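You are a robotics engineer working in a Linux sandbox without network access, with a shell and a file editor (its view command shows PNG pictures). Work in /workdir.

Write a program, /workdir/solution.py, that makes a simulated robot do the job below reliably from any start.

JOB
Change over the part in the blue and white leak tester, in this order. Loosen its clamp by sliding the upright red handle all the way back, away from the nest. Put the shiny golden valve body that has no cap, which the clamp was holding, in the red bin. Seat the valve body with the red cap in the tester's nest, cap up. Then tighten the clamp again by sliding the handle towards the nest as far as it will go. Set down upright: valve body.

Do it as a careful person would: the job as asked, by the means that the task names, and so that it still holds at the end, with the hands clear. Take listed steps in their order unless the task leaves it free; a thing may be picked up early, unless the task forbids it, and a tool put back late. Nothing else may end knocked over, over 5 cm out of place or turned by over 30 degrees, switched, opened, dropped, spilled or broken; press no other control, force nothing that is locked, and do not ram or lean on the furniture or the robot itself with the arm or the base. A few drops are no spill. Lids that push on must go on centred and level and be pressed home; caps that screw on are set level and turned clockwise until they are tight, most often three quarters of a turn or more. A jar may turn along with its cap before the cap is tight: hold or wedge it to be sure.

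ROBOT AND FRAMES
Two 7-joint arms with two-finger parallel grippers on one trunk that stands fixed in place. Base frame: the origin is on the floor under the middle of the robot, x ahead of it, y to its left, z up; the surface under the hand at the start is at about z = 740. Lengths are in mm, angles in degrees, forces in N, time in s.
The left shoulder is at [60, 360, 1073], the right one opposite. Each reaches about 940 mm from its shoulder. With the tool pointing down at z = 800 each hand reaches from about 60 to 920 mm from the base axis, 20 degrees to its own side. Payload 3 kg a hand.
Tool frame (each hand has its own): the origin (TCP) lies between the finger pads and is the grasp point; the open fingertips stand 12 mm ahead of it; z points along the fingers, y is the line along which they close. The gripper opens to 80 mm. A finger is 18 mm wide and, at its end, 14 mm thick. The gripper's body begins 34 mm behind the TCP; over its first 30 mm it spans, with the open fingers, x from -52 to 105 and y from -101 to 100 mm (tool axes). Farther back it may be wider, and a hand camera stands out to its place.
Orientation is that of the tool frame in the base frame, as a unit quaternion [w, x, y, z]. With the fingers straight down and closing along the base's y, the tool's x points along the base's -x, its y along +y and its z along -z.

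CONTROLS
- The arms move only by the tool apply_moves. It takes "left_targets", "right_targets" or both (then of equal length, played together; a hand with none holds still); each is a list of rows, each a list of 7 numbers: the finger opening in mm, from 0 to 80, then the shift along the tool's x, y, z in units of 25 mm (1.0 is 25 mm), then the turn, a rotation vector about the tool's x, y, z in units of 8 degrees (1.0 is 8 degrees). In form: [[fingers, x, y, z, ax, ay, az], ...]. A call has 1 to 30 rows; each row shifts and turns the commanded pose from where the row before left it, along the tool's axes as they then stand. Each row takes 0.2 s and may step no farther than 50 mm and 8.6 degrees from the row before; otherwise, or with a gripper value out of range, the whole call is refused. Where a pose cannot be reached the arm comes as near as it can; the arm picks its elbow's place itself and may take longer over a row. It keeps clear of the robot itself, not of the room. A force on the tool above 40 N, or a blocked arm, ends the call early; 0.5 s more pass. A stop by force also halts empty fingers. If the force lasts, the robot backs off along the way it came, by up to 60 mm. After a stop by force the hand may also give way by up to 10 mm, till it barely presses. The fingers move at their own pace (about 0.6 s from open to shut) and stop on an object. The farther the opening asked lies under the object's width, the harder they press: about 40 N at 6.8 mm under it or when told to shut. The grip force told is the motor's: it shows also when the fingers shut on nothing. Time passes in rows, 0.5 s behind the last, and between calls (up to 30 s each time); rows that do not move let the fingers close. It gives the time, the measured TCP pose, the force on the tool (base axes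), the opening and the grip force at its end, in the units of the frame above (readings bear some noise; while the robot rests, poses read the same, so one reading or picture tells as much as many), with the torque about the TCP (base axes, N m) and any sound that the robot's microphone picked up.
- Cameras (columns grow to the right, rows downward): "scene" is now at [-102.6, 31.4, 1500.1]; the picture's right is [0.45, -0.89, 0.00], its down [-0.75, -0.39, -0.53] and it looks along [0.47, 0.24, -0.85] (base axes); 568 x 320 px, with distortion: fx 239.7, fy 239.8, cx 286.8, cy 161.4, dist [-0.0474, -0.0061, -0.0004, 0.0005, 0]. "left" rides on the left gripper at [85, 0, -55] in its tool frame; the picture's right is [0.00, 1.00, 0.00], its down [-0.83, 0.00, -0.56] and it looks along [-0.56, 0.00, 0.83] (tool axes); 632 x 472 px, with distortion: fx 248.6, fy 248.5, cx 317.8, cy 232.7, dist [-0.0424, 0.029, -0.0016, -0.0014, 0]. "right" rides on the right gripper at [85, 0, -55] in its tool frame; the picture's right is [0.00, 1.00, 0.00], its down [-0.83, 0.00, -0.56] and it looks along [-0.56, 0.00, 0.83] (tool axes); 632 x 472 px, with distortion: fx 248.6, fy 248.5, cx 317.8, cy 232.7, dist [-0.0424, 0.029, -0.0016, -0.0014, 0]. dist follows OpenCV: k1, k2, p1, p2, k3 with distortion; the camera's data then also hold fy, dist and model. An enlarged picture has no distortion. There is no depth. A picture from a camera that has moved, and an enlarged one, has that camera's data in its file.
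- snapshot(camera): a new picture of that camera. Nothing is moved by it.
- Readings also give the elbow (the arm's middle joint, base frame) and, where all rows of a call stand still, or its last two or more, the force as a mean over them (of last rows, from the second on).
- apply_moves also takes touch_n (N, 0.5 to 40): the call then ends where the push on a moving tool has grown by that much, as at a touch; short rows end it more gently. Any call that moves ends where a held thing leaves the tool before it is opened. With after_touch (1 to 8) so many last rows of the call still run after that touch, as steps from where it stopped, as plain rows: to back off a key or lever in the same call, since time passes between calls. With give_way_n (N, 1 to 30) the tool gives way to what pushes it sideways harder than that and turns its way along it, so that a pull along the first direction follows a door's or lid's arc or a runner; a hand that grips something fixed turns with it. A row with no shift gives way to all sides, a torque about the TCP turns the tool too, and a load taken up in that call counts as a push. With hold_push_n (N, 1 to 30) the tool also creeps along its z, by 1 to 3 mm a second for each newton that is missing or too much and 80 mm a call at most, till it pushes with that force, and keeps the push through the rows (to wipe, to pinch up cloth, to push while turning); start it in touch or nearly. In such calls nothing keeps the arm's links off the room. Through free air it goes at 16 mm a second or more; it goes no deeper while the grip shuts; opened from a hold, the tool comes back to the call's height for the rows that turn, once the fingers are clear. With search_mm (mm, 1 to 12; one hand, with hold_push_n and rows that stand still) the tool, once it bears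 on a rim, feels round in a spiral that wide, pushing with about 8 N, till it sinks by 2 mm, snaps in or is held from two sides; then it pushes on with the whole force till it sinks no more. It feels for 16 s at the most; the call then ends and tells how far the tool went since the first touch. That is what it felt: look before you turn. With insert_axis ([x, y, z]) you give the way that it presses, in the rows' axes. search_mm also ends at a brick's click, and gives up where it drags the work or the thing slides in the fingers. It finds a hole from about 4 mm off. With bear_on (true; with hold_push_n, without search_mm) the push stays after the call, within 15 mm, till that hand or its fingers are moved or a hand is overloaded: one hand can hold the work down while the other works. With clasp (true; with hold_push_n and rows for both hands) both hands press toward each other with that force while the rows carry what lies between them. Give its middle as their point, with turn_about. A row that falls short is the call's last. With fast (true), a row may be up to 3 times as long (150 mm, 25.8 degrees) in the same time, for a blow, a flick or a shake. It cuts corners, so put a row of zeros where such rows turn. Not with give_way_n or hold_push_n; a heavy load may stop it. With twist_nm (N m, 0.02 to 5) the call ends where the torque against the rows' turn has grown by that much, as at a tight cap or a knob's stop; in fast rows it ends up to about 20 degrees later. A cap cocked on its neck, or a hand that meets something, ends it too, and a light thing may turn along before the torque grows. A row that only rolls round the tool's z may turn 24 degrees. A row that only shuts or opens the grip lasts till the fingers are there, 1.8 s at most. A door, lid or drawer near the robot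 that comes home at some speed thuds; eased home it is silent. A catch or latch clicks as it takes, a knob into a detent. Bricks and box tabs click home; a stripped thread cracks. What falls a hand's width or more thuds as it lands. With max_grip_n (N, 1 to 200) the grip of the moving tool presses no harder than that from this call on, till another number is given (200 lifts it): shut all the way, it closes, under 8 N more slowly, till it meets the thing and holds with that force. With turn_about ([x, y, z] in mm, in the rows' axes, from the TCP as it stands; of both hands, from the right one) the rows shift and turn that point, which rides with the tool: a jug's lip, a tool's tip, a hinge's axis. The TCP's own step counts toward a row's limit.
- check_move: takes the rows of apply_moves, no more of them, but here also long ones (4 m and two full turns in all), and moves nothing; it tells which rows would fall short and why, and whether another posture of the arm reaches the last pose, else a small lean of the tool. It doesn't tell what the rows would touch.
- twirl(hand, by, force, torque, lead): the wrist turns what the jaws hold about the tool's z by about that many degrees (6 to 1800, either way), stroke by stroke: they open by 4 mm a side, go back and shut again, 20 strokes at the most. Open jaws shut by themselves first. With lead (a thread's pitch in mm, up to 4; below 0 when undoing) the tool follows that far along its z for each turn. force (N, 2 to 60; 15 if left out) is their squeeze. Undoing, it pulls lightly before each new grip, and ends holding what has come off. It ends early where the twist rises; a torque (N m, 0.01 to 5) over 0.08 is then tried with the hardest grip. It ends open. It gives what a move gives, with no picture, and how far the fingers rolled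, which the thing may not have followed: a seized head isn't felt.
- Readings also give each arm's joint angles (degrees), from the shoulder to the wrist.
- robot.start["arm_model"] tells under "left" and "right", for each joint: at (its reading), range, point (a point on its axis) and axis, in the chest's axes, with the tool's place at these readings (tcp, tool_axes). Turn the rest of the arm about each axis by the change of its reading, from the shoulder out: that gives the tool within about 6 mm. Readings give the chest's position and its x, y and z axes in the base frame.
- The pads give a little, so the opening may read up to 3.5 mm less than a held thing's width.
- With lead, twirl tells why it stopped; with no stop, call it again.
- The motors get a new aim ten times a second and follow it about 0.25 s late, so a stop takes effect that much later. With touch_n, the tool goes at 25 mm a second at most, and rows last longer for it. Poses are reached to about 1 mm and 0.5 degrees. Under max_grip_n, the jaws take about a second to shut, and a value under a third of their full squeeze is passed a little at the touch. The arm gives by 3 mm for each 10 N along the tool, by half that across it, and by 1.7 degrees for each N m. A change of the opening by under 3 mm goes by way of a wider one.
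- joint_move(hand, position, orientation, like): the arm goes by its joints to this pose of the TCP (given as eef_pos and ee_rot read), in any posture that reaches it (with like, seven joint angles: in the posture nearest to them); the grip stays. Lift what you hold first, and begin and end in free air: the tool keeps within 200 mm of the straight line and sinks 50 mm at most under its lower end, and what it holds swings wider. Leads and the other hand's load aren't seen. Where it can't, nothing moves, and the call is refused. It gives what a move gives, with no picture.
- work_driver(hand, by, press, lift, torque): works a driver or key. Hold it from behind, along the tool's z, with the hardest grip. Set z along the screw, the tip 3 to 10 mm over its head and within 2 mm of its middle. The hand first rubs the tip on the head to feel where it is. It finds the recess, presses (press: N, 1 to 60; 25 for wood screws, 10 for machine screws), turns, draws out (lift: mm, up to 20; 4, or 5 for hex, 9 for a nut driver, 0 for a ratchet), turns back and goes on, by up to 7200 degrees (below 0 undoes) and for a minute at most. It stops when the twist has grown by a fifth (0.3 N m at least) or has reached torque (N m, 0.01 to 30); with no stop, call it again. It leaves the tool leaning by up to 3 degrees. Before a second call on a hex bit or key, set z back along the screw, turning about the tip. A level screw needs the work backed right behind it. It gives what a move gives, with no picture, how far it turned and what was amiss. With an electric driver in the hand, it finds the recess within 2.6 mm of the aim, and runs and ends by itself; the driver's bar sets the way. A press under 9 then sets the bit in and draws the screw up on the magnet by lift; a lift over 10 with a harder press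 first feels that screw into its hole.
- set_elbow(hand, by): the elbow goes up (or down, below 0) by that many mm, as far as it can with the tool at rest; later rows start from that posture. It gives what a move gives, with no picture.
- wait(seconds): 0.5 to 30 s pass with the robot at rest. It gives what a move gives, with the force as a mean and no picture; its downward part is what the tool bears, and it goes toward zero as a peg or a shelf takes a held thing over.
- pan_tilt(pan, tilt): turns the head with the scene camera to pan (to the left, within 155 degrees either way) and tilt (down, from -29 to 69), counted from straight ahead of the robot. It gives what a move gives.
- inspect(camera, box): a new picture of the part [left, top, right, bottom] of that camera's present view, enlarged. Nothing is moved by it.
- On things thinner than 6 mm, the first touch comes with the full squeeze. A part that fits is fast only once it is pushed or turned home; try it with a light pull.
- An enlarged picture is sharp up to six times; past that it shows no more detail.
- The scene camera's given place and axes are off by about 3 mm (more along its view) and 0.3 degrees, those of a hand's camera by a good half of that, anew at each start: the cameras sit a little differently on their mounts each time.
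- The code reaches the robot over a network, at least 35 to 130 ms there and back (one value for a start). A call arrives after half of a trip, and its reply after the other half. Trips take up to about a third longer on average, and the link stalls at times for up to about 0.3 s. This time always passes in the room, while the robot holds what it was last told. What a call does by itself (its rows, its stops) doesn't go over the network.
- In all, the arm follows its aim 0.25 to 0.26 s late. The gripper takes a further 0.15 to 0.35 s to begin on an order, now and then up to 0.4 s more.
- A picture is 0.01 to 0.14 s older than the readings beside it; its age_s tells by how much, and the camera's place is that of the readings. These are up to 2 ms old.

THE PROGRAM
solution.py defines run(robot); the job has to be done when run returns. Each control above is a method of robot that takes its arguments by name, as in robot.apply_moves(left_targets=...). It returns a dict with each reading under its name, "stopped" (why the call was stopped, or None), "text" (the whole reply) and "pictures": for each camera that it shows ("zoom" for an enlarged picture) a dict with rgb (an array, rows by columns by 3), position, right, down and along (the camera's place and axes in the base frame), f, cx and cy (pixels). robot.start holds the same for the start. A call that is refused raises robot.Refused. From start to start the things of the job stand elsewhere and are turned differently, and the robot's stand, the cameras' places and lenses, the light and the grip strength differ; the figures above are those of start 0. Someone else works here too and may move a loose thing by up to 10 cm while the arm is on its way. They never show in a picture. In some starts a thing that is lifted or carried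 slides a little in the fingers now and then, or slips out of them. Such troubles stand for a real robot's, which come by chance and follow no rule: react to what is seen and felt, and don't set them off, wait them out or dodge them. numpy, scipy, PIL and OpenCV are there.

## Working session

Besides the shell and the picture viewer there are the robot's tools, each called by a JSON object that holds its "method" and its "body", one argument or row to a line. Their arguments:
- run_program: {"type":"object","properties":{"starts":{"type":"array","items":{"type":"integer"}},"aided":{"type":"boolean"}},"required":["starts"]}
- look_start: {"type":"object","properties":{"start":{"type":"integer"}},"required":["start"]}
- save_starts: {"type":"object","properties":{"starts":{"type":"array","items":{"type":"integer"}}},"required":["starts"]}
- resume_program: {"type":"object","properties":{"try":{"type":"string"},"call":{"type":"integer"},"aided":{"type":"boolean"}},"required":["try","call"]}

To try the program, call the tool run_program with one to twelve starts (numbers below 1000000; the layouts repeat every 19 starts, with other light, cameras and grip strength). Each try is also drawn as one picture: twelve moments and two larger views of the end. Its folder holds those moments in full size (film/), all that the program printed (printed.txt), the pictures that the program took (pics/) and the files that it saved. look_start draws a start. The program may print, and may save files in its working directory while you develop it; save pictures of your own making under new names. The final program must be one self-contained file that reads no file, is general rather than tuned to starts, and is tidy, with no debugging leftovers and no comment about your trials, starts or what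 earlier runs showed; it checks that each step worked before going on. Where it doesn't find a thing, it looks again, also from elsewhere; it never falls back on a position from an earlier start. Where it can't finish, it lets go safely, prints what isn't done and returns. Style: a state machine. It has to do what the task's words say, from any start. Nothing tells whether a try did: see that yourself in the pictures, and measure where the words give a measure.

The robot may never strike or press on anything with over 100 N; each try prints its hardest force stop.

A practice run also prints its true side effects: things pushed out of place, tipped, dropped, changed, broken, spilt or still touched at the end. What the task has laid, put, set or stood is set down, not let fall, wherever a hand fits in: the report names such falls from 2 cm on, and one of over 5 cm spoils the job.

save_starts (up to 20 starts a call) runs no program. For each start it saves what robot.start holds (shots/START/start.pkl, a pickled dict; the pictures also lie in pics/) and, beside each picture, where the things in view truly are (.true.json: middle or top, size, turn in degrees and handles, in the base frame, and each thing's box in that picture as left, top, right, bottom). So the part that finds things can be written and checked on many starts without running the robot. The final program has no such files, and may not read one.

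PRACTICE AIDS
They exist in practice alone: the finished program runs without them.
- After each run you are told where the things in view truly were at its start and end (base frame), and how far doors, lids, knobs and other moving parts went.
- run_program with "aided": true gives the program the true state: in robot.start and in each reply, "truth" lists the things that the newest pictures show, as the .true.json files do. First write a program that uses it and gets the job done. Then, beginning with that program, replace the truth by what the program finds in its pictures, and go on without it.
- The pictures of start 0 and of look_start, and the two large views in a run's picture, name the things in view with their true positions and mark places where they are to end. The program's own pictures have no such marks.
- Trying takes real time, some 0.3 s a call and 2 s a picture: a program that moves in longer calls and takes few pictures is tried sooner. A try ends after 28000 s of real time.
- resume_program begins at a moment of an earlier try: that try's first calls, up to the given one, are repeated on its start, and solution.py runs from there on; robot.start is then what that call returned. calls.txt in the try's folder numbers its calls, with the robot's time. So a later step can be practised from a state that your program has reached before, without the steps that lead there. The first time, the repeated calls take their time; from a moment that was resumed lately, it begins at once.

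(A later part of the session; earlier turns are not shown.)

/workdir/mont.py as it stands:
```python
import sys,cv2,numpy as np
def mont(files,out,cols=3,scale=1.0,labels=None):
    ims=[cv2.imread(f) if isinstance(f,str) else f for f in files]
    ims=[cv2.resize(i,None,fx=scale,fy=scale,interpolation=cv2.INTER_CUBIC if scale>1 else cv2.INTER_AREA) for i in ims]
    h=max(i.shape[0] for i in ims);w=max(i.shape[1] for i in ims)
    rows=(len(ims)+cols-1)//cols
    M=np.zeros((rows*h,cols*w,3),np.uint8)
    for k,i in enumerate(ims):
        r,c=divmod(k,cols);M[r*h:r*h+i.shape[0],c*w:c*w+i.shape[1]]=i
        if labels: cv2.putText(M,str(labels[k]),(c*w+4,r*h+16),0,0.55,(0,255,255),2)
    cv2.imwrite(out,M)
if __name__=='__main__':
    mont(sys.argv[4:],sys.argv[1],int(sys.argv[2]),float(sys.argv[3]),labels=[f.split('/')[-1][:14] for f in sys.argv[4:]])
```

View /workdir/v/a.png

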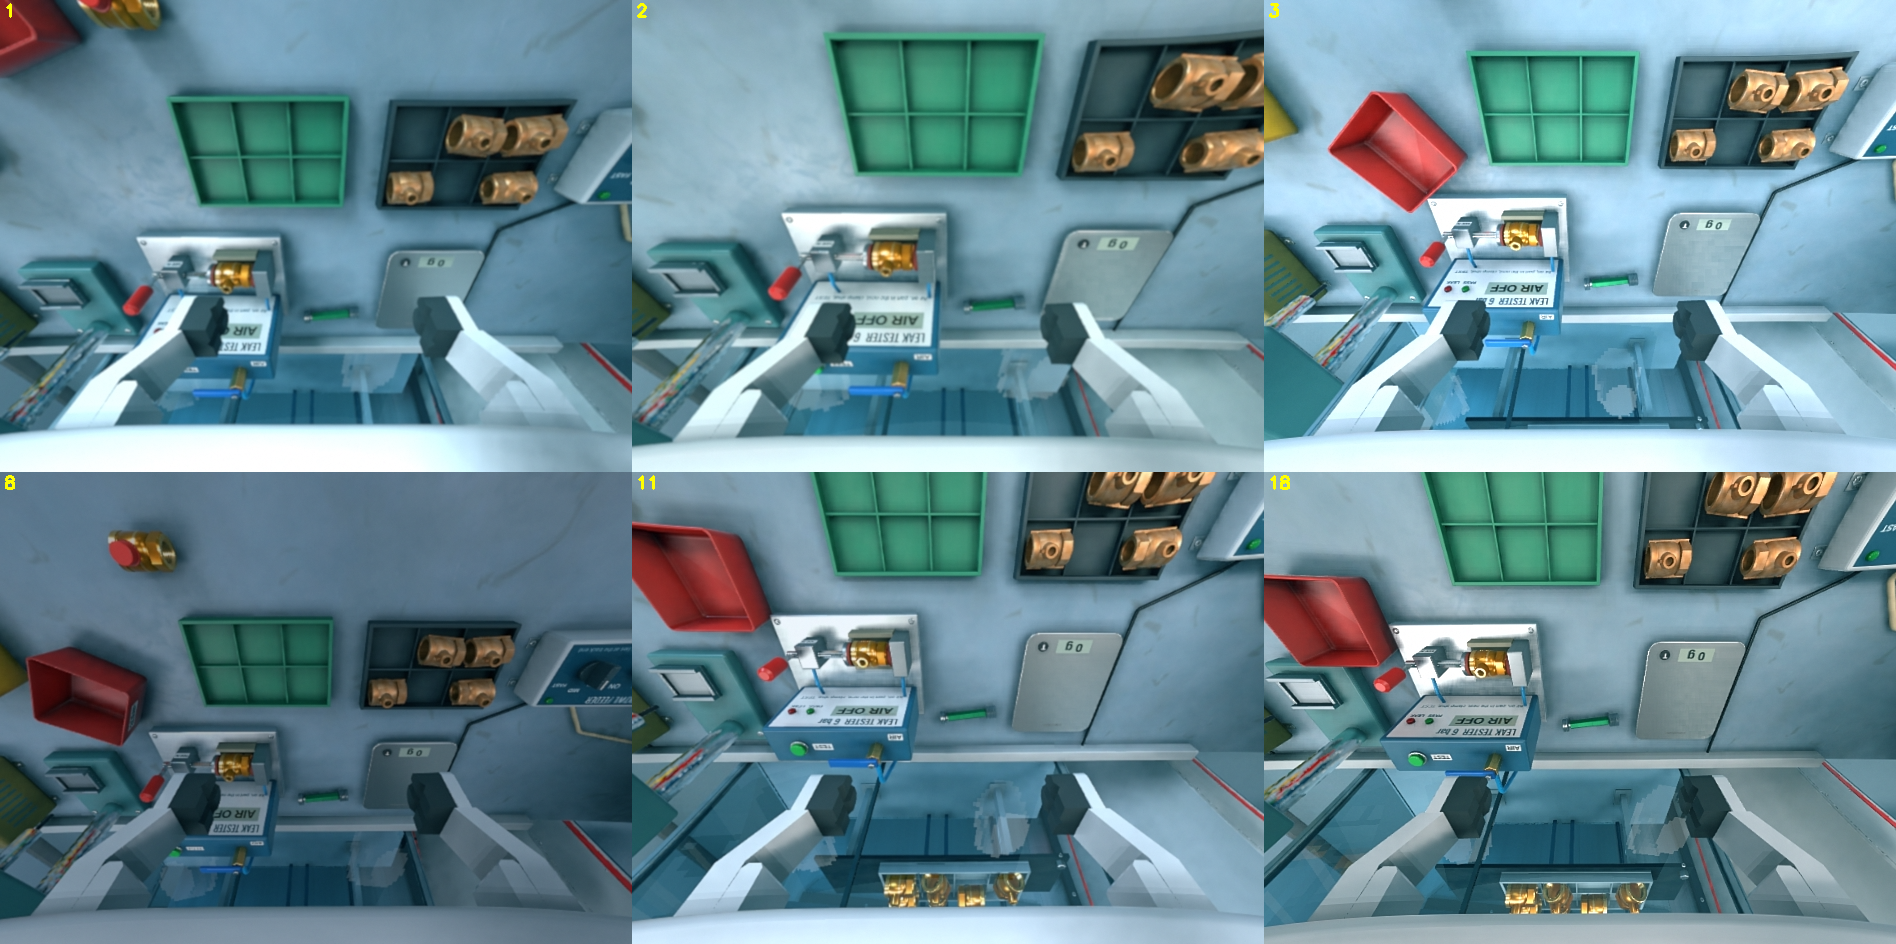

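View /workdir/v/b.png

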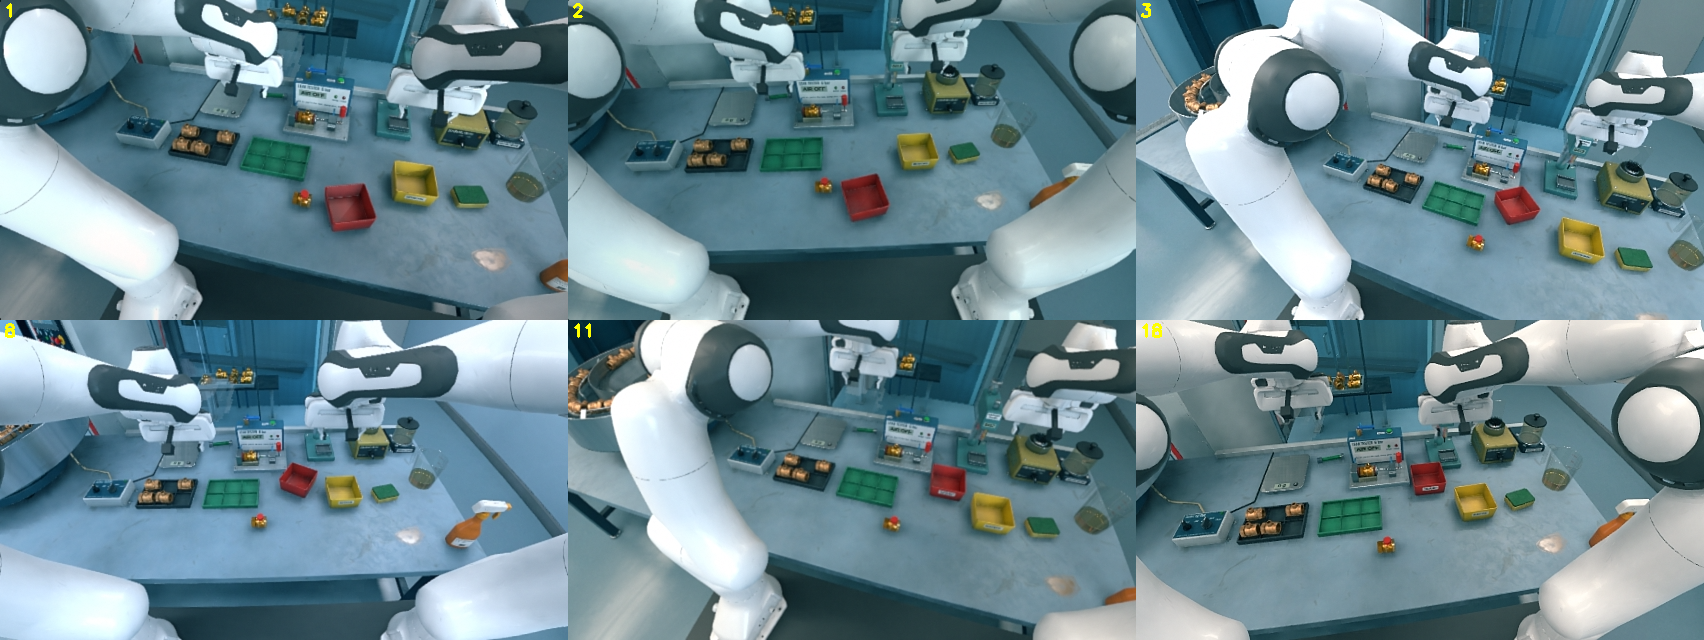

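```bash
cd /workdir; cat > lib_motion.py <<'E'
import numpy as np, pickle
from scipy.spatial.transform import Rotation as Rot
DOWN=np.array([[-1.,0,0],[0,1,0],[0,0,-1]])
def rot(axis,deg):
    a=np.zeros(3);a['xyz'.index(axis)]=np.radians(deg);return Rot.from_rotvec(a).as_matrix()
class Arm:
    def __init__(s,robot,hand):
        s.robot=robot;s.hand=hand;s.last=robot.start;s.w=s.last[hand+'_width']
        s.w=min(80.,s.w)
    def pose(s):
        q=s.last[s.hand+'_ee_rot']
        return np.array(s.last[s.hand+'_eef_pos'],float),Rot.from_quat([q[1],q[2],q[3],q[0]]).as_matrix()
    def rows(s,p,R,w=None,step=40,turn=8):
        p0,R0=s.pose()
        if R is None:R=R0
        if w is not None:s.w=w
        rv=Rot.from_matrix(R0.T@R).as_rotvec()
        n=max(1,int(np.ceil(max(np.linalg.norm(p-p0)/step,np.degrees(np.linalg.norm(rv))/turn))))
        out=[];Rk=R0
        for k in range(n):
            d=Rk.T@(p-p0)/n
            out.append([float(s.w)]+list(map(float,d/25))+list(map(float,np.degrees(rv)/n/8)))
            Rk=Rk@Rot.from_rotvec(rv/n).as_matrix()
        return out
    def play(s,rows,**kw):
        for i in range(0,len(rows),30):
            s.last=s.robot.apply_moves(**{s.hand+'_targets':rows[i:i+30]},**kw)
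            if s.last['stopped']:break
        return s.last
    def go(s,p,R=None,w=None,step=40,**kw):
        p=np.array(p,float)
        r=s.play(s.rows(p,R,w,step),**kw)
        pp,RR=s.pose()
        print(s.hand,'go',p.round(1),'at',pp,'angerr',None if R is None else round(np.degrees(Rot.from_matrix(RR.T@R).magnitude()),2),'F',r[s.hand+'_wrist_force'],'w',r[s.hand+'_width'],r[s.hand+'_grip_force'],'stop',r['stopped'],'t',r['clock'])
        return r
    def grip(s,w,**kw):
        s.w=w
        r=s.play([[float(w),0,0,0,0,0,0]],**kw)
        print(s.hand,'grip',w,'->',r[s.hand+'_width'],r[s.hand+'_grip_force'],r[s.hand+'_wrist_force'],r['stopped'])
        return r
def thing(r,name):
    for t in r['truth'] if isinstance(r['truth'],list) else r['truth']['things']:
        if t['name']==name:return t
E
cat > solution.py <<'E'
exec(open('/workdir/lib_motion.py').read())
def run(robot):
    print(type(robot.start['truth']), str(robot.start['truth'])[:300])
    L=Arm(robot,'left');Rr=Arm(robot,'right')
    n=np.array(thing(robot.start,'leak tester nest')['top'])
    v=np.array(thing(robot.start,'capped valve body')['centre'])
    shots=[]
    def shot(box=None):
        r=robot.snapshot(camera='left');shots.append(r['pictures']['left'])
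        if box:
            r=robot.inspect(camera='left',box=box);print(r['text']);print({k:(v if k!='rgb' else v.shape) for k,v in r['pictures']['zoom'].items()});shots.append(r['pictures']['zoom'])
    r=L.go(n+[-60,-30,200],DOWN);print(r['text']);print(r['pictures'].keys());shot([200,120,440,300])
    L.go(n+[-90,-30,130],DOWN);shot([160,150,480,390])
    L.go(n+[-140,-30,90],rot('y',-35)@DOWN);shot([160,120,480,360])
    L.go(n+[-140,-30,200],DOWN)
    L.go(n+[40,-30,230],rot('y',20)@DOWN);shot([200,120,440,300])
    L.go(n+[-40,70,200],rot('z',-70)@DOWN);shot([160,120,480,360])
    L.go(n+[-40,120,120],rot('z',-70)@rot('y',-25)@DOWN);shot([160,120,480,360])
    L.go(n+[-140,-30,220],DOWN)
    L.go(n+[-60,-120,220],rot('z',50)@DOWN);shot([160,120,480,360])
    L.go(v+[0,0,180],DOWN)
    L.go(v+[0,0,90],DOWN);shot([220,130,420,280])
    L.go(v+[-40,0,60],rot('y',-30)@DOWN);shot([220,130,420,280])
    L.go(v+[0,0,180],DOWN)
    L.go(v+[0,30,80],rot('z',-80)@rot('y',-20)@DOWN);shot([220,130,420,280])
    pickle.dump(shots,open('explore1.pkl','wb'))
E
```

```text
(no output)
```

{"method": "run_program", "body": {
  "starts": [1],
  "aided": true
}}

```text
start 1: the program ran to its end; ended at 30 s after 34 calls; force stops 0; side effects: none; picture: runs/002_start1/film.png
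truly, at the start (base frame, mm): tester clamp middle [740.0, 45.0, 811.0], slid to 27.0 (shut 0.0, open 35.0); cracked valve body middle [740.0, 135.0, 795.0], turned -90.0 degrees; scrap bin middle [396.0, -59.0, 770.0], turned 19.0 degrees; capped valve body middle [400.0, 80.0, 767.0], turned -90.0 degrees; leak tester nest top [740.0, 135.0, 768.0], turned -90.0 degrees; finished parts tray middle [555.0, 200.0, 750.0], turned -90.0 degrees; brass valve blank middle [595.0, 400.0, 771.0], turned -88.0 degrees; rework bin middle [530.0, -250.0, 770.0], turned -88.0 degrees; press ram middle [800.0, -190.0, 966.0], slid to 0.0 (shut 0.0, open 42.0); press lever middle [812.0, -240.0, 1095.0], turned to -0.0 degrees (shut 0.0, open 100.0); brass valve blank middle [525.0, 470.0, 771.0], turned -96.0 degrees; red dust cap middle [400.0, 74.0, 791.0], turned -90.0 degrees; blank tray middle [560.0, 470.0, 750.0], turned -90.0 degrees; marking punch middle [800.0, -190.0, 867.0], slid to -0.0 (shut 0.0, open 5.0); air valve lever middle [850.0, 124.0, 924.0], turned to 0.0 degrees (shut 0.0, open 90.0); bench scale tare button middle [739.0, 425.0, 759.0], slid to -0.0 (shut 0.0, open 2.0)
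truly, at the end (base frame, mm): tester clamp middle [740.0, 45.0, 811.0], slid to 27.0 (shut 0.0, open 35.0); cracked valve body middle [740.0, 135.0, 795.0], turned -90.0 degrees; scrap bin middle [396.0, -59.0, 770.0], turned 19.0 degrees; capped valve body middle [400.0, 80.0, 767.0], turned -90.0 degrees; leak tester nest top [740.0, 135.0, 768.0], turned -90.0 degrees; red dust cap middle [400.0, 74.0, 791.0], turned -90.0 degrees; finished parts tray middle [555.0, 200.0, 750.0], turned -90.0 degrees; rework bin middle [530.0, -250.0, 770.0], turned -88.0 degrees; press ram middle [800.0, -190.0, 966.0], slid to 0.0 (shut 0.0, open 42.0); press lever middle [812.0, -240.0, 1095.0], turned to -0.0 degrees (shut 0.0, open 100.0); brass valve blank middle [595.0, 400.0, 771.0], turned -88.0 degrees; marking punch middle [800.0, -190.0, 867.0], slid to -0.0 (shut 0.0, open 5.0); brass valve blank middle [525.0, 470.0, 771.0], turned -96.0 degrees; sponge middle [530.0, -430.0, 756.0]; blank tray middle [560.0, 470.0, 750.0], turned -90.0 degrees; test button middle [850.0, 30.0, 897.0], slid to -0.0 (shut 0.0, open 4.0)
truly, parts that move: tester clamp slides from 0 (shut) to 35 (open) mm: 27 at the start, 27 to 27 on the way, 27 at the end; press ram slides from 0 (shut) to 42 (open) mm: 0 at the start, 0 to 0 on the way, 0 at the end; press lever turns from 0 (shut) to 100 (open) degrees: -0 at the start, -0 to -0 on the way, -0 at the end; marking punch slides from 0 (shut) to 5 (open) mm: -0 at the start, -0 to -0 on the way, -0 at the end; air valve lever turns from 0 (shut) to 90 (open) degrees: 0 at the start, 0 to 0 on the way, 0 at the end; bench scale tare button slides from 0 (shut) to 2 (open) mm: -0 at the start, -0 to -0 on the way, -0 at the end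; test button slides from 0 (shut) to 4 (open) mm: -0 at the start, -0 to -0 on the way, -0 at the end
0.2838, -0.779 ,  0.5591]), 'along': array([ 0.1926, -0.5249, -0.8291]), 'f': 480.5, 'cx': 310.5, 'cy': 220.9, 'age_s': 0.055, 'rgb': (472, 632, 3)}
left go [700. 255. 888.] at [700.3 255.1 886.4] angerr 0.51 F [-0.7, 2.1, 0.2] w 79.9 0.1 stop None t 14.1
1.93 times; it has an f, cx and cy of its own
{'position': array([666.2, 348.7, 900.8]), 'right': array([ 0.9404,  0.3399, -0.008 ]), 'down': array([ 0.1804, -0.4786,  0.8593]), 'along': array([ 0.2883, -0.8095, -0.5115]), 'f': 480.5, 'cx': 310.5, 'cy': 220.9, 'age_s': 0.052, 'rgb': (472, 632, 3)}
left go [600. 105. 988.] at [599.7 105.  988.5] angerr 0.5 F [-0.4, -1.3, -1.5] w 79.9 0.2 stop None t 16.9
left go [680.  15. 988.] at [679.1  13.5 987.8] angerr 0.4 F [-0.4, -0.2, -0.8] w 79.9 0.0 stop None t 19.0
1.93 times; it has an f, cx and cy of its own
{'position': array([ 624. ,  -51.5, 1044. ]), 'right': array([-0.763 ,  0.6464,  0.0016]), 'down': array([0.5373, 0.6329, 0.5575]), 'along': array([ 0.3593,  0.4263, -0.8302]), 'f': 480.5, 'cx': 310.5, 'cy': 220.9, 'age_s': 0.038, 'rgb': (472, 632, 3)}
left go [400.  80. 947.] at [400.8  82.6 944.8] angerr 0.47 F [0.1, 0.0, -0.4] w 79.9 0.2 stop None t 21.3
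left go [400.  80. 857.] at [399.   77.9 857.7] angerr 0.34 F [-0.2, -0.3, 0.8] w 79.9 0.0 stop None t 22.4
3.12 times; it has an f, cx and cy of its own
{'position': array([314.1,  78.3, 913.7]), 'right': array([ 3.1e-03,  1.0e+00, -8.0e-04]), 'down': array([ 0.8287, -0.0021,  0.5597]), 'along': array([ 0.5597, -0.0024, -0.8287]), 'f': 774.9, 'cx': 308.2, 'cy': 323.2, 'age_s': 0.036, 'rgb': (472, 632, 3)}
left go [360.  80. 827.] at [360.9  80.5 827.4] angerr 0.49 F [-0.1, 0.2, 0.3] w 79.9 0.0 stop None t 25.9
3.12 times; it has an f, cx and cy of its own
{'position': array([259.1,  79.1, 832.7]), 'right': array([-0.0062,  1.    ,  0.0029]), 'down': array([0.4331, 0.    , 0.9014]), 'along': array([ 0.9013,  0.0069, -0.4331]), 'f': 774.9, 'cx': 308.2, 'cy': 323.2, 'age_s': 0.034, 'rgb': (472, 632, 3)}
left go [400.  80. 947.] at [400.6  79.4 947.2] angerr 0.49 F [0.5, -0.4, -0.9] w 79.9 0.0 stop None t 27.4
left go [400. 110. 847.] at [398.9 110.2 846.6] angerr 0.24 F [0.1, 0.1, 0.6] w 79.9 0.2 stop None t 30.2
3.12 times; it has an f, cx and cy of its own
{'position': array([381.4, 207.4, 869.4]), 'right': array([0.9844, 0.1763, 0.0019]), 'down': array([ 0.1013, -0.5746,  0.8122]), 'along': array([ 0.1443, -0.7993, -0.5834]), 'f': 774.9, 'cx': 308.2, 'cy': 323.2, 'age_s': 0.028, 'rgb': (472, 632, 3)}
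```

```bash
cd /workdir; ls runs/002_start1 runs/002_start1/pics | head -120; head -c 3500 runs/002_start1/printed.txt; cat runs/002_start1/calls.txt | head -10
```

```text
runs/002_start1:
calls.txt
explore1.pkl
film
film.png
pics
printed.txt
solution.py

runs/002_start1/pics:
000_left.json
000_left.png
000_right.json
000_right.png
000_scene.json
000_scene.png
002_left.json
002_left.png
003_zoom.json
003_zoom.png
005_left.json
005_left.png
006_zoom.json
006_zoom.png
009_left.json
009_left.png
010_zoom.json
010_zoom.png
013_left.json
013_left.png
014_zoom.json
014_zoom.png
017_left.json
017_left.png
018_zoom.json
018_zoom.png
020_left.json
020_left.png
021_zoom.json
021_zoom.png
025_left.json
025_left.png
026_zoom.json
026_zoom.png
029_left.json
029_left.png
030_zoom.json
030_zoom.png
033_left.json
033_left.png
034_zoom.json
034_zoom.png
037_left.json
037_left.png
038_zoom.json
038_zoom.png
<class 'list'> [{'name': 'tester clamp', 'centre': [740.0, 45.0, 811.0], 'handles': [[740.0, 4.0, 845.0]], 'moves': 'slides', 'axis': [0.0, 1.0, 0.0], 'now': 27.0, 'shut_open': [0.0, 35.0]}, {'name': 'cracked valve body', 'centre': [740.0, 135.0, 795.0], 'size': [54.0, 43.0, 55.0], 'yaw': -90.0, 'tilt': 0, 'foot_t
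left go [680. 105. 968.] at [679.6 104.7 968. ] angerr 0.26 F [0.0, 0.2, 0.4] w 79.9 0.0 stop None t 1.8
clock: 1.8
left_eef_pos: [679.6, 104.7, 968.0]
left_ee_rot: [-0.002, 0.0, 1.0, 0.001]
left_wrist_force: [0.0, 0.2, 0.4]
left_torque: [-0.03, -0.05, 0.01]
left_width: 79.9
left_grip_force: 0.0
left_joint angles: [14.8, 27.3, 8.9, 96.3, -4.9, 57.0, 25.3]
left_elbow: [265.6, 292.9, 1316.6]
right_eef_pos: [496.8, -182.0, 1063.2]
right_ee_rot: [0.0, 0.0, 1.0, 0.0]
right_wrist_force: [-0.9, -0.5, -0.4]
right_torque: [-0.02, -0.01, -0.02]
right_width: 79.8
right_grip_force: 0.1
right_joint angles: [15.1, -12.5, 6.8, 133.8, 1.7, 58.7, 20.8]
right_elbow: [67.8, -346.2, 1399.9]
left joints allow a turn about the tool's z of: [260.0, -100.0]
chest position: [-0.3, -0.0, 1073.0]
chest axes: [[1.0, -0.0001, 0.0003], [0.0001, 1.0, -0.0001], [-0.0003, 0.0001, 1.0]]
head pan, tilt: [12.8, 49.7]
dict_keys([])
2.59 times; it has an f, cx and cy of its own
{'position': array([ 594.5,  104.5, 1022.6]), 'right': array([0.001, 1.   , 0.002]), 'down': array([ 0.8286, -0.0019,  0.5598]), 'along': array([ 0.5598,  0.0011, -0.8286]), 'f': 643.5, 'cx': 309.2, 'cy': 295.3, 'age_s': 0.034, 'rgb': (472, 632, 3)}
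left go [650. 105. 898.] at [650.8 106.3 896.8] angerr 0.0 F [0.6, 0.0, -0.2] w 79.9 0.0 stop None t 2.8
1.93 times; it has an f, cx and cy of its own
{'position': array([565.6, 105.6, 952.5]), 'right': array([ 1.e-04,  1.e+00, -0.e+00]), 'down': array([ 0.8268, -0.    ,  0.5626]), 'along': array([ 5.626e-01, -1.000e-04, -8.268e-01]), 'f': 480.1, 'cx': 310.5, 'cy': 161.8, 'age_s': 0.051, 'rgb': (472, 632, 3)}
left go [600. 105. 858.] at [600.3 104.1 858.2] angerr 0.23 F [-0.6, 0.0, 0.0] w 79.9 0.0 stop None t 5.4
1.93 times; it has an f, cx and cy of its own
{'position': array([499.1, 103.5, 855.1]), 'right': array([-3.2e-03,  1.0e+00,  4.0e-04]), 'down': array([3.552e-01, 9.000e-04, 9.348e-01]), 'along': array([ 0.9348,  0.0032, -0.3552]), 'f': 480.5, 'cx': 310.5, 'cy': 220.9, 'age_s': 0.035, 'rgb': (472, 632, 3)}
left go [600. 105. 968.] at [599.9 104.9 968. ] angerr 0.63 F [0.4, -0.1, -0.1] w 79.9 0.1 stop None t 7.2
left go [780. 105. 998.] at [748.5 106.2 993.6] angerr 3.57 F [0.6, 0.1, -0.8] w 79.9 0.0 stop None t 9.9
2.59 times; it has an f, cx and cy of its own
{'position': array([ 682.6,  105.7, 1071. ]), 'right': array([-0.003,  1.   ,  0.002]), 'down': array([0.953 , 0.0022, 0.3032]), 'along': array([ 0.3032,  0.0027, -0.953 ]), 'f': 643.5, 'cx': 309.2, 'cy': 295.3, 'age_s': 0.038, 'rgb': (472, 632, 3)}
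left go [700. 205. 968.] at [699.8 205.2 968.8] angerr 0.26 F [0.2, 0.2, 0.3] w 79.9 0.1 stop None t 12.5
1.93 times; it has an f, cx and cy of its own
{'position': array([ 670. ,  285.3, 1023.8]), 'right': array([0.9393, 0.343 , 0.0011]), 'down': array([ 0.2838, -0.779 ,  0.5591]), 'along': array([ 0.1926, -0.5249, -0.8291]), 'f': 480.5, 'cx': 310.5, 'cy': 220.9, 'age_s': 0.055, 'rgb': (472, 632, 3)}
left go [700. 255. 888.] at [700.3 255.1 886.4] angerr 0.51 F [-0.7, 2.1, 0.2] w 79.9 0.1 stop None t 14.1
1.93 times; it has an f, cx and cy of its own
{'position': array([666.2, 348.7, 900.8]), 'right': array([ 0.9404,  0.3399, -0.008 ]1 1.8 s apply_moves
2 1.8 s snapshot
3 1.9 s inspect
4 2.8 s apply_moves
5 2.9 s snapshot
6 3.0 s inspect
7 5.4 s apply_moves
8 5.4 s snapshot
9 5.5 s inspect
10 7.2 s apply_moves
```

View /workdir/runs/002_start1/film.png

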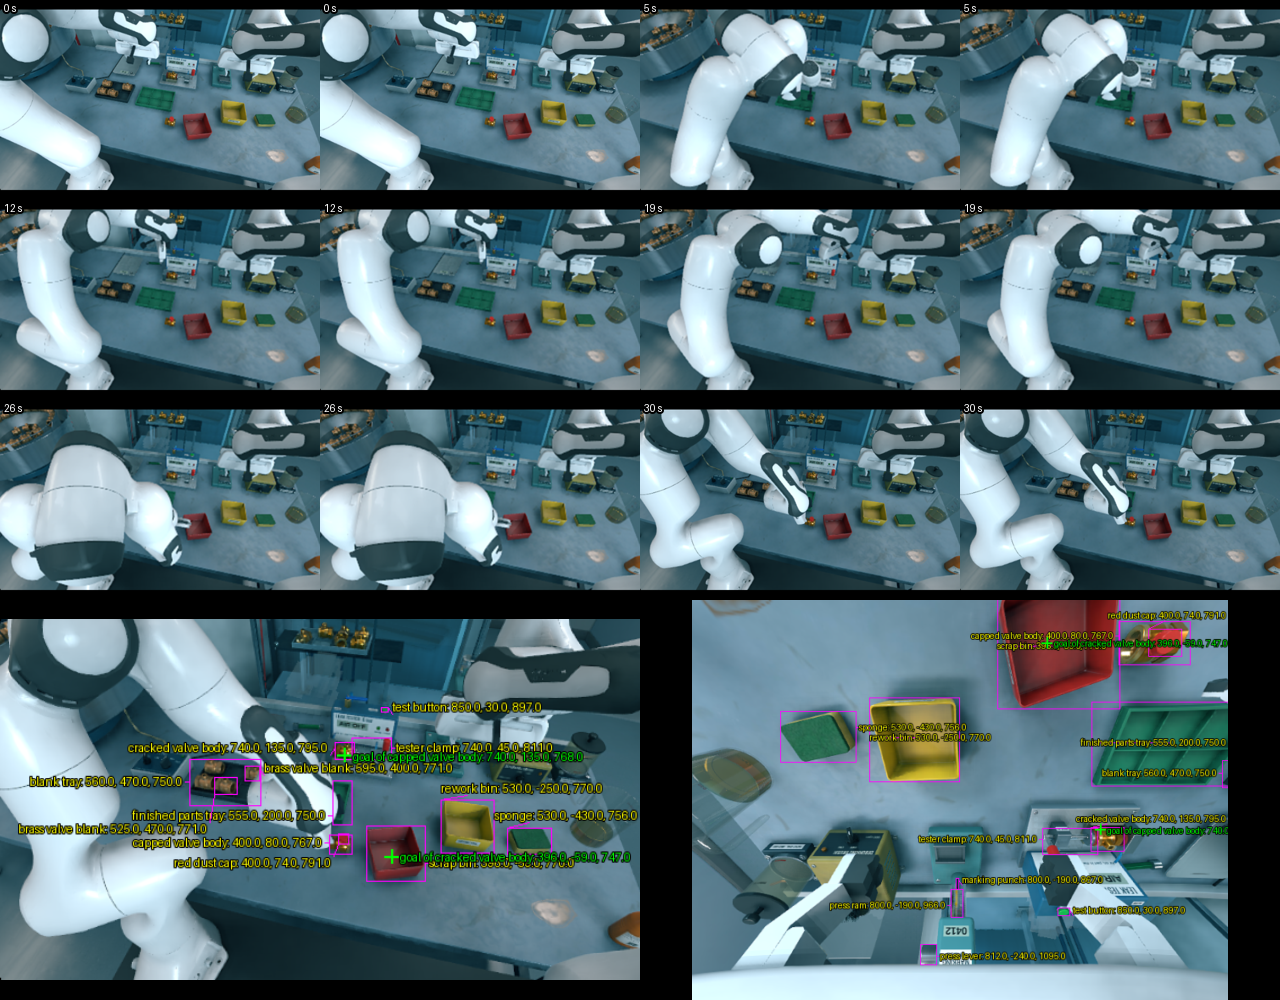

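```bash
cd /workdir; P=runs/002_start1/pics; python3 -c "
from mont import mont
import cv2
P='$P'
L=['003','006','010','014','018','021']
mont([cv2.imread(f'{P}/{s}_zoom.png')[::-1,::-1].copy() for s in L],'v/a.png',3,1,L)
L=['026','030','034','038']
mont([cv2.imread(f'{P}/{s}_zoom.png')[::-1,::-1].copy() for s in L],'v/b.png',2,1,L)
"
```

```text
(no output)
```

View /workdir/v/a.png

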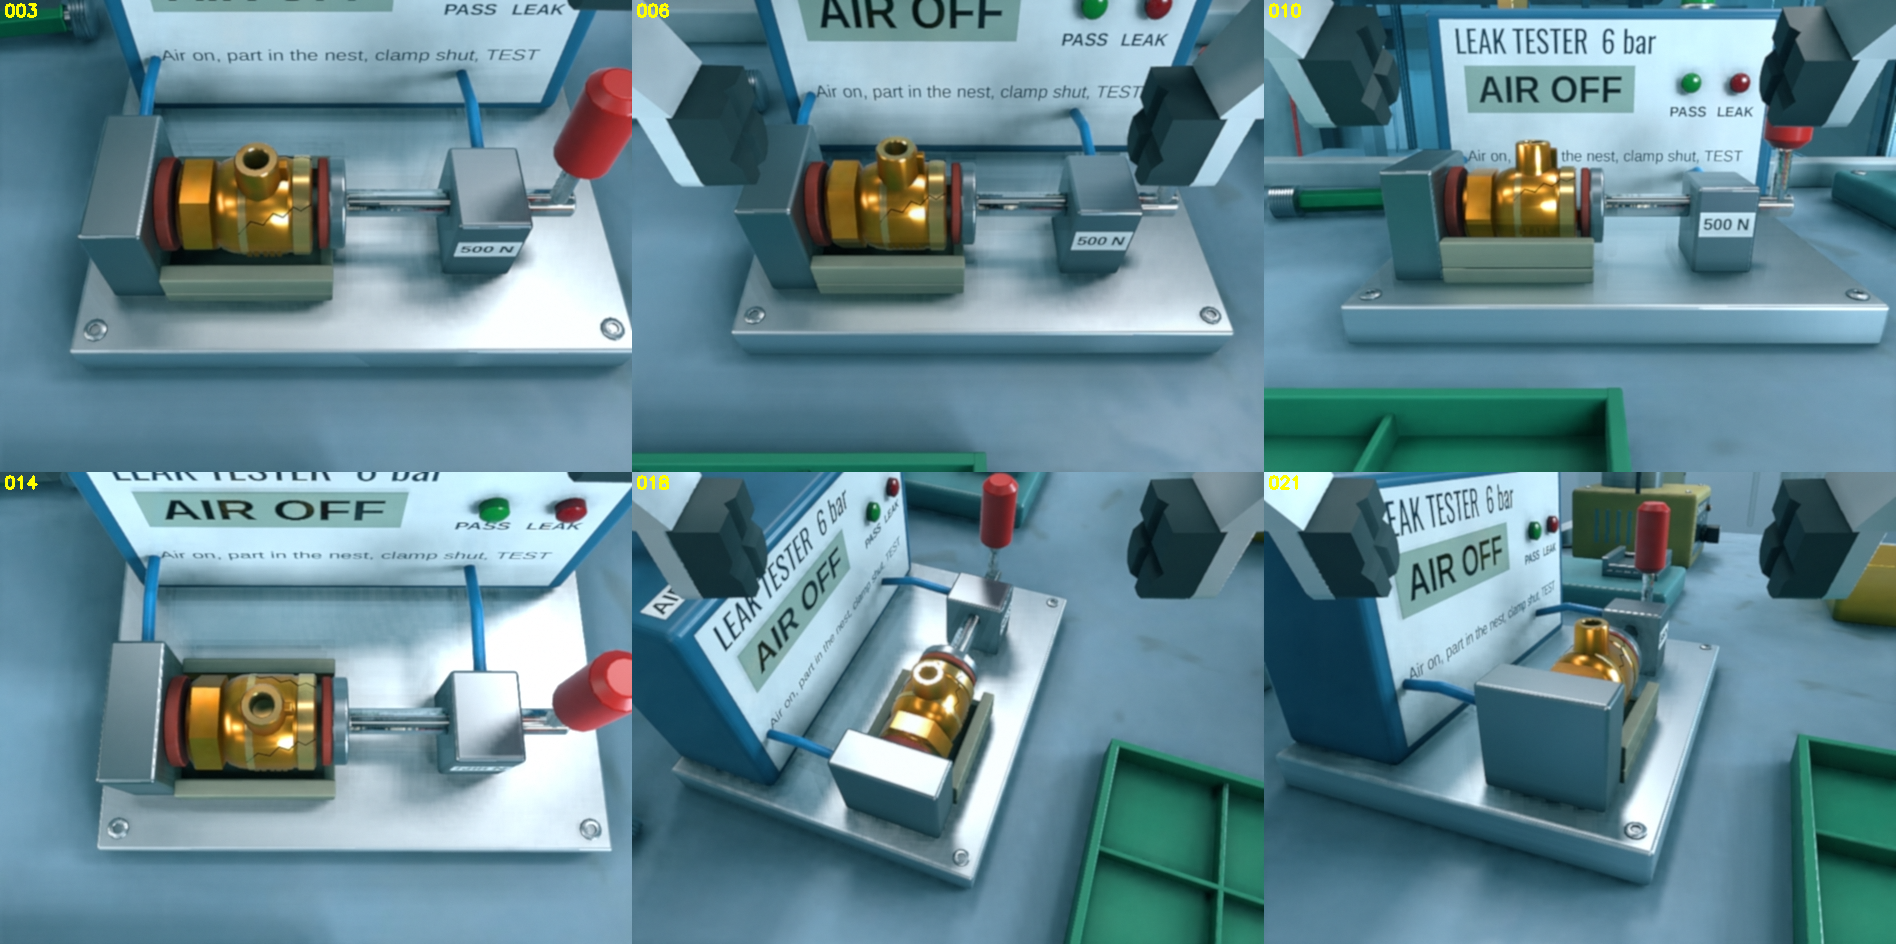

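View /workdir/v/b.png

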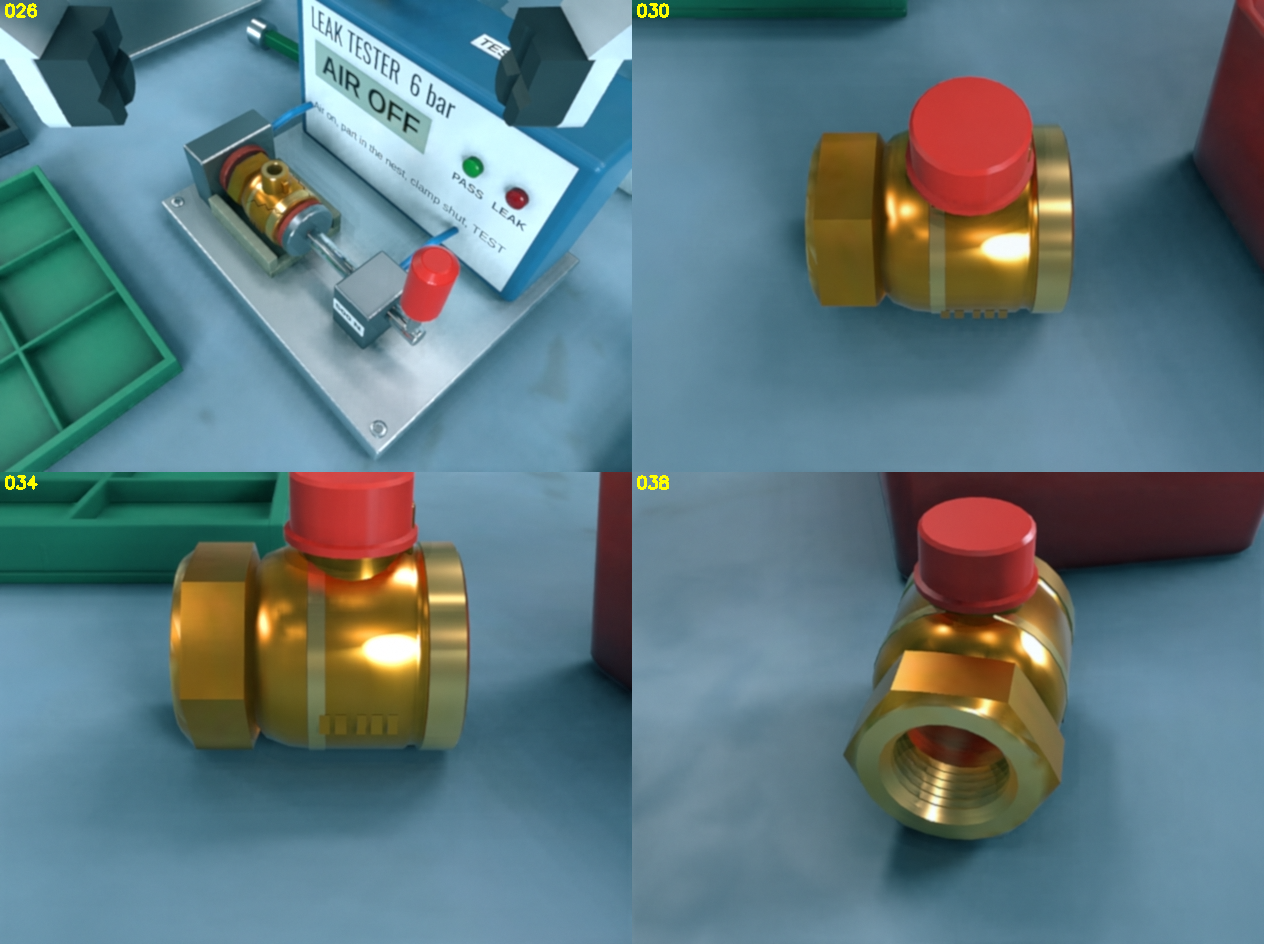

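```bash
cd /workdir; cat > geo.py <<'E'
import json,numpy as np,cv2
def load(path):
    c=json.load(open(path+'.json'))
    for k in('position','right','down','along'):c[k]=np.array(c[k],float)
    c['rgb']=cv2.imread(path+'.png')[:,:,::-1].copy()
    return c
def K(c):return np.array([[c['f'],0,c['cx']],[0,c.get('fy',c['f']),c['cy']],[0,0,1]])
def D(c):return np.array(c.get('dist',[0,0,0,0,0]),float)
def ray(c,u,v):
    x,y=cv2.undistortPoints(np.array([[[u,v]]],float),K(c),D(c))[0,0]
    d=c['right']*x+c['down']*y+c['along'];return d/np.linalg.norm(d)
def proj(c,P):
    P=np.atleast_2d(P)-c['position'];X=np.stack([P@c['right'],P@c['down'],P@c['along']],1)
    return cv2.projectPoints(X,np.zeros(3),np.zeros(3),K(c),D(c))[0][:,0]
def tri(obs):
    A=np.zeros((3,3));b=np.zeros(3)
    for c,u,v in obs:
        d=ray(c,u,v);M=np.eye(3)-np.outer(d,d);A+=M;b+=M@c['position']
    p=np.linalg.solve(A,b)
    return p,[round(float(np.linalg.norm(proj(c,p)[0]-[u,v])),1) for c,u,v in obs]
def onz(c,u,v,z):
    d=ray(c,u,v);return c['position']+d*(z-c['position'][2])/d[2]
E
cat > t1.py <<'E'
from geo import *
P='runs/002_start1/pics/'
C={k:load(P+k+'_zoom') for k in ['003','006','010','014','018','021','026','030','034','038']}
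off={'003':(0,0),'006':(632,0),'010':(1264,0),'014':(0,472),'018':(632,472),'021':(1264,472),'026':(0,0),'030':(632,0),'034':(0,472),'038':(632,472)}
N=np.array([740,135,768.])
def T(name,ref=N,**o):
    p,e=tri([(C[k[1:]],631-(u-off[k[1:]][0]),471-(v-off[k[1:]][1])) for k,(u,v) in o.items()])
    print(name,(p-ref).round(1),e)
T('plate FL',_003=(71,351),_006=(733,331),_010=(1342,308),_014=(98,847),_018=(970,879),_021=(1653,851))
T('plate FR',_006=(1233,333),_010=(1887,311),_014=(611,850),_018=(1067,599),_026=(376,455))
T('screw L',_003=(95,329),_006=(754,315),_010=(1371,294),_014=(118,828),_018=(961,858),_021=(1635,830),_026=(178,202))
T('screw R',_003=(612,328),_006=(1210,315),_010=(1858,294),_014=(590,829),_018=(1052,603),_021=(1705,647),_026=(379,429))
T('block top FL',_003=(80,236),_006=(735,211),_014=(97,779),_018=(937,795),_021=(1611,703))
T('block top FR',_003=(140,237),_006=(791,212),_014=(154,781),_018=(951,762),_021=(1624,684))
T('block top BL',_003=(109,116),_014=(113,642),_018=(830,762),_021=(1475,685))
T('block top BR',_003=(161,117),_014=(163,643),_018=(850,731),_021=(1498,668))
T('guide top FL',_003=(456,227),_006=(1073,212),_014=(457,762),_018=(983,616))
T('guide top FR',_003=(532,226),_006=(1141,212),_014=(526,761),_018=(1011,587))
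T('guide top BL',_003=(452,149),_006=(1068,155),_014=(452,672),_018=(947,592))
T('stem top',_003=(257,158),_006=(897,148),_010=(1535,143),_014=(262,705),_018=(928,675),_021=(1592,623),_026=(274,169))
T('handle top',_018=(999,479),_026=(436,264),_014=(614,672))
T('wall front top R',_003=(333,279),_006=(964,268),_014=(335,795),_026=(272,262))
T('wall front topinner R',_003=(332,265),_006=(963,256),_014=(335,781))
T('wall back R',_014=(335,659),_026=(339,211))
T('panel BL',_018=(775,768),_021=(1402,735))
T('panel TL',_018=(695,637),_010=(1440,20),_026=(303,0))
T('panel TR',_026=(578,167),_010=(1768,20))
T('panel BR',_026=(502,291),_003=(541,103),_014=(551,586))
T('green',_006=(1094,7),_010=(1690,83),_014=(494,509),_018=(873,511),_021=(1535,530),_026=(472,167))
T('red',_006=(1159,7),_010=(1739,83),_014=(570,510),_018=(892,487),_021=(1553,524),_026=(517,198))
T('lcd BL',_010=(1468,112),_014=(143,527),_018=(756,689),_021=(1402,617),_026=(316,76))
T('lcd BR',_010=(1634,112),_014=(402,527),_018=(848,574),_021=(1508,573),_026=(423,152))
T('lcd TR',_010=(1635,66),_014=(409,492),_018=(845,531),_021=(1507,523),_026=(432,121))
V=np.array([400,80,740.])
T('cap top',V,_030=(970,122),_038=(976,525))
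T('hex top FL',V,_030=(822,168),_038=(891,693))
E
python3 t1.py
```

```text
plate FL [-54.3  75.1 -10.1] [2.3, 0.5, 1.9, 2.5, 3.2, 4.4]
plate FR [ -55.2 -163.5  -11.8] [1.1, 3.6, 1.6, 1.8, 4.0]
screw L [-45.6  66.2  -9. ] [1.4, 1.3, 1.9, 2.9, 2.6, 4.6, 2.5]
screw R [ -45.  -154.6  -10. ] [1.5, 0.9, 3.3, 3.5, 2.1, 2.4, 3.3]
block top FL [-29.8  59.5  45.3] [2.2, 2.5, 1.6, 2.7, 2.1]
block top FR [-29.2  37.9  43. ] [1.8, 1.3, 3.3, 2.6, 2.7]
block top BL [28.5 60.1 43.4] [1.3, 2.2, 1.2, 2.0]
block top BR [28.8 39.  41.9] [1.9, 2.8, 0.2, 3.1]
guide top FL [-13.7 -85.1  25.5] [5.1, 3.2, 16.1, 11.1]
guide top FR [ -18.6 -113.7   31.1] [0.7, 2.0, 5.2, 2.6]
guide top BL [ 18.  -85.4  35.2] [3.4, 1.5, 2.8, 4.7]
stem top [-0.2 -5.  52. ] [0.3, 1.1, 2.5, 3.2, 3.2, 2.4, 1.8]
handle top [   1.1 -130.2   92.1] [4.9, 5.4, 6.9]
wall front top R [-31.6 -35.    8.7] [0.9, 0.5, 3.1, 1.7]
wall front topinner R [-27.  -34.4  12.5] [0.7, 0.4, 0.3]
wall back R [ 29.2 -34.6  12.8] [0.4, 0.2]
panel BL [73.7 59.8  8.9] [0.3, 0.5]
panel TL [ 74.6  55.5 111.7] [6.0, 3.4, 5.8]
panel TR [  77.3 -142.3  112.6] [4.7, 3.6]
panel BR [  74.1 -145.6   -2.8] [1.2, 1.8, 1.7]
green [ 72.5 -96.2  77.8] [2.4, 1.3, 1.7, 2.4, 1.6, 2.1]
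red [  72.7 -126.5   77.6] [2.6, 1.6, 2.6, 2.3, 1.1, 1.4]
lcd BL [73.9 43.8 61.2] [1.2, 7.5, 5.1, 2.6, 4.4]
lcd BR [ 75.6 -60.6  58.6] [4.0, 5.3, 4.3, 1.0, 1.1]
lcd TR [ 74.  -61.5  87.1] [1.6, 0.9, 1.2, 1.6, 1.8]
cap top [ 0.5 -5.1 55.6] [3.6, 3.4]
hex top FL [ 8.  25.7 34.6] [20.2, 24.0]
```

```bash
cd /workdir; cat >> lib_motion.py <<'E'
def fine(A,p,R,w=None,step=40,**kw):
    A.go(p,R,w,step,**kw)
    for k in range(2):
        pp,RR=A.pose()
        if A.last['stopped'] or np.linalg.norm(pp-p)<0.6:break
        A.go(p,R)
def tr(robot,names,cam='left'):
    r=robot.snapshot(camera=cam)
    for t in r['truth']:
        if t['name'] in names:print('   TRUTH',{k:v for k,v in t.items() if k in('name','centre','now','yaw','tilt')})
    return r
E
cat > solution.py <<'E'
exec(open('/workdir/lib_motion.py').read())
def run(robot):
    L=Arm(robot,'left')
    n=np.array(thing(robot.start,'leak tester nest')['top'])
    v=np.array(thing(robot.start,'capped valve body')['centre'])
    b=np.array(thing(robot.start,'scrap bin')['centre'])
    names=['tester clamp','cracked valve body','capped valve body','red dust cap']
    h=n+[0,-131,78]
    Rh=rot('y',-20)@DOWN
    L.go(h-Rh[:,2]*80,Rh,50)
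    fine(L,h,Rh,step=20)
    tr(robot,names)
    L.grip(0,max_grip_n=30)
    tr(robot,names)
    for k in range(8):
        p,R=L.pose()
        r=L.play([[0,0,-4/25,0,0,0,0],[0]+[0]*6,[0]+[0]*6])
        print(k,r['left_eef_pos'],r['left_wrist_force'],r['left_torque'],r['stopped'],r['text'].split('\n')[-1])
        if np.linalg.norm(r['left_wrist_force'])>25:break
    tr(robot,names)
    L.grip(50)
    L.go(h-Rh[:,2]*80+[0,-27,0],Rh)
    s=n+[0,-6,55]
    L.go(s+[0,0,80],DOWN,45)
    tr(robot,names)
    fine(L,s+[0,0,20],DOWN)
    fine(L,s,DOWN,touch_n=8)
    tr(robot,names)
    L.grip(0,max_grip_n=200)
    tr(robot,names)
    L.go(s+[0,0,20],DOWN,step=10)
    r=robot.wait(seconds=0.5);print(r['text'])
    tr(robot,names)
    L.go(s+[0,0,80],DOWN,step=20)
    L.go(s+[-100,0,80],DOWN,step=20)
    tr(robot,names)
    robot.pan_tilt(pan=0,tilt=45)
    robot.inspect(camera='scene',box=[200,60,340,180])
    L.go([b[0],b[1],900],DOWN,step=25)
    tr(robot,names)
    L.go([b[0],b[1],815],DOWN,step=20)
    L.go([b[0],b[1],790],DOWN,step=5,touch_n=4)
    tr(robot,names)
    L.grip(40)
    L.go([b[0],b[1],900],DOWN,step=25)
    tr(robot,names)
    L.go(n+[-30,-20,120],DOWN,80)
    tr(robot,names);robot.inspect(camera='left',box=[200,100,440,280])
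    L.go(n+[-50,-70,130],rot('z',50)@DOWN,80)
    tr(robot,names);robot.inspect(camera='left',box=[200,130,440,310])
    c=v+[0,-6,28]
    L.go(c+[0,0,100],DOWN,60)
    fine(L,c+[0,0,30],DOWN)
    tr(robot,names)
    fine(L,c,DOWN,touch_n=8)
    L.grip(0)
    tr(robot,names)
    L.go(c+[0,0,10],DOWN,step=5)
    r=robot.wait(seconds=0.5);print(r['left_wrist_force'])
    tr(robot,names)
E
```

```text
(no output)
```

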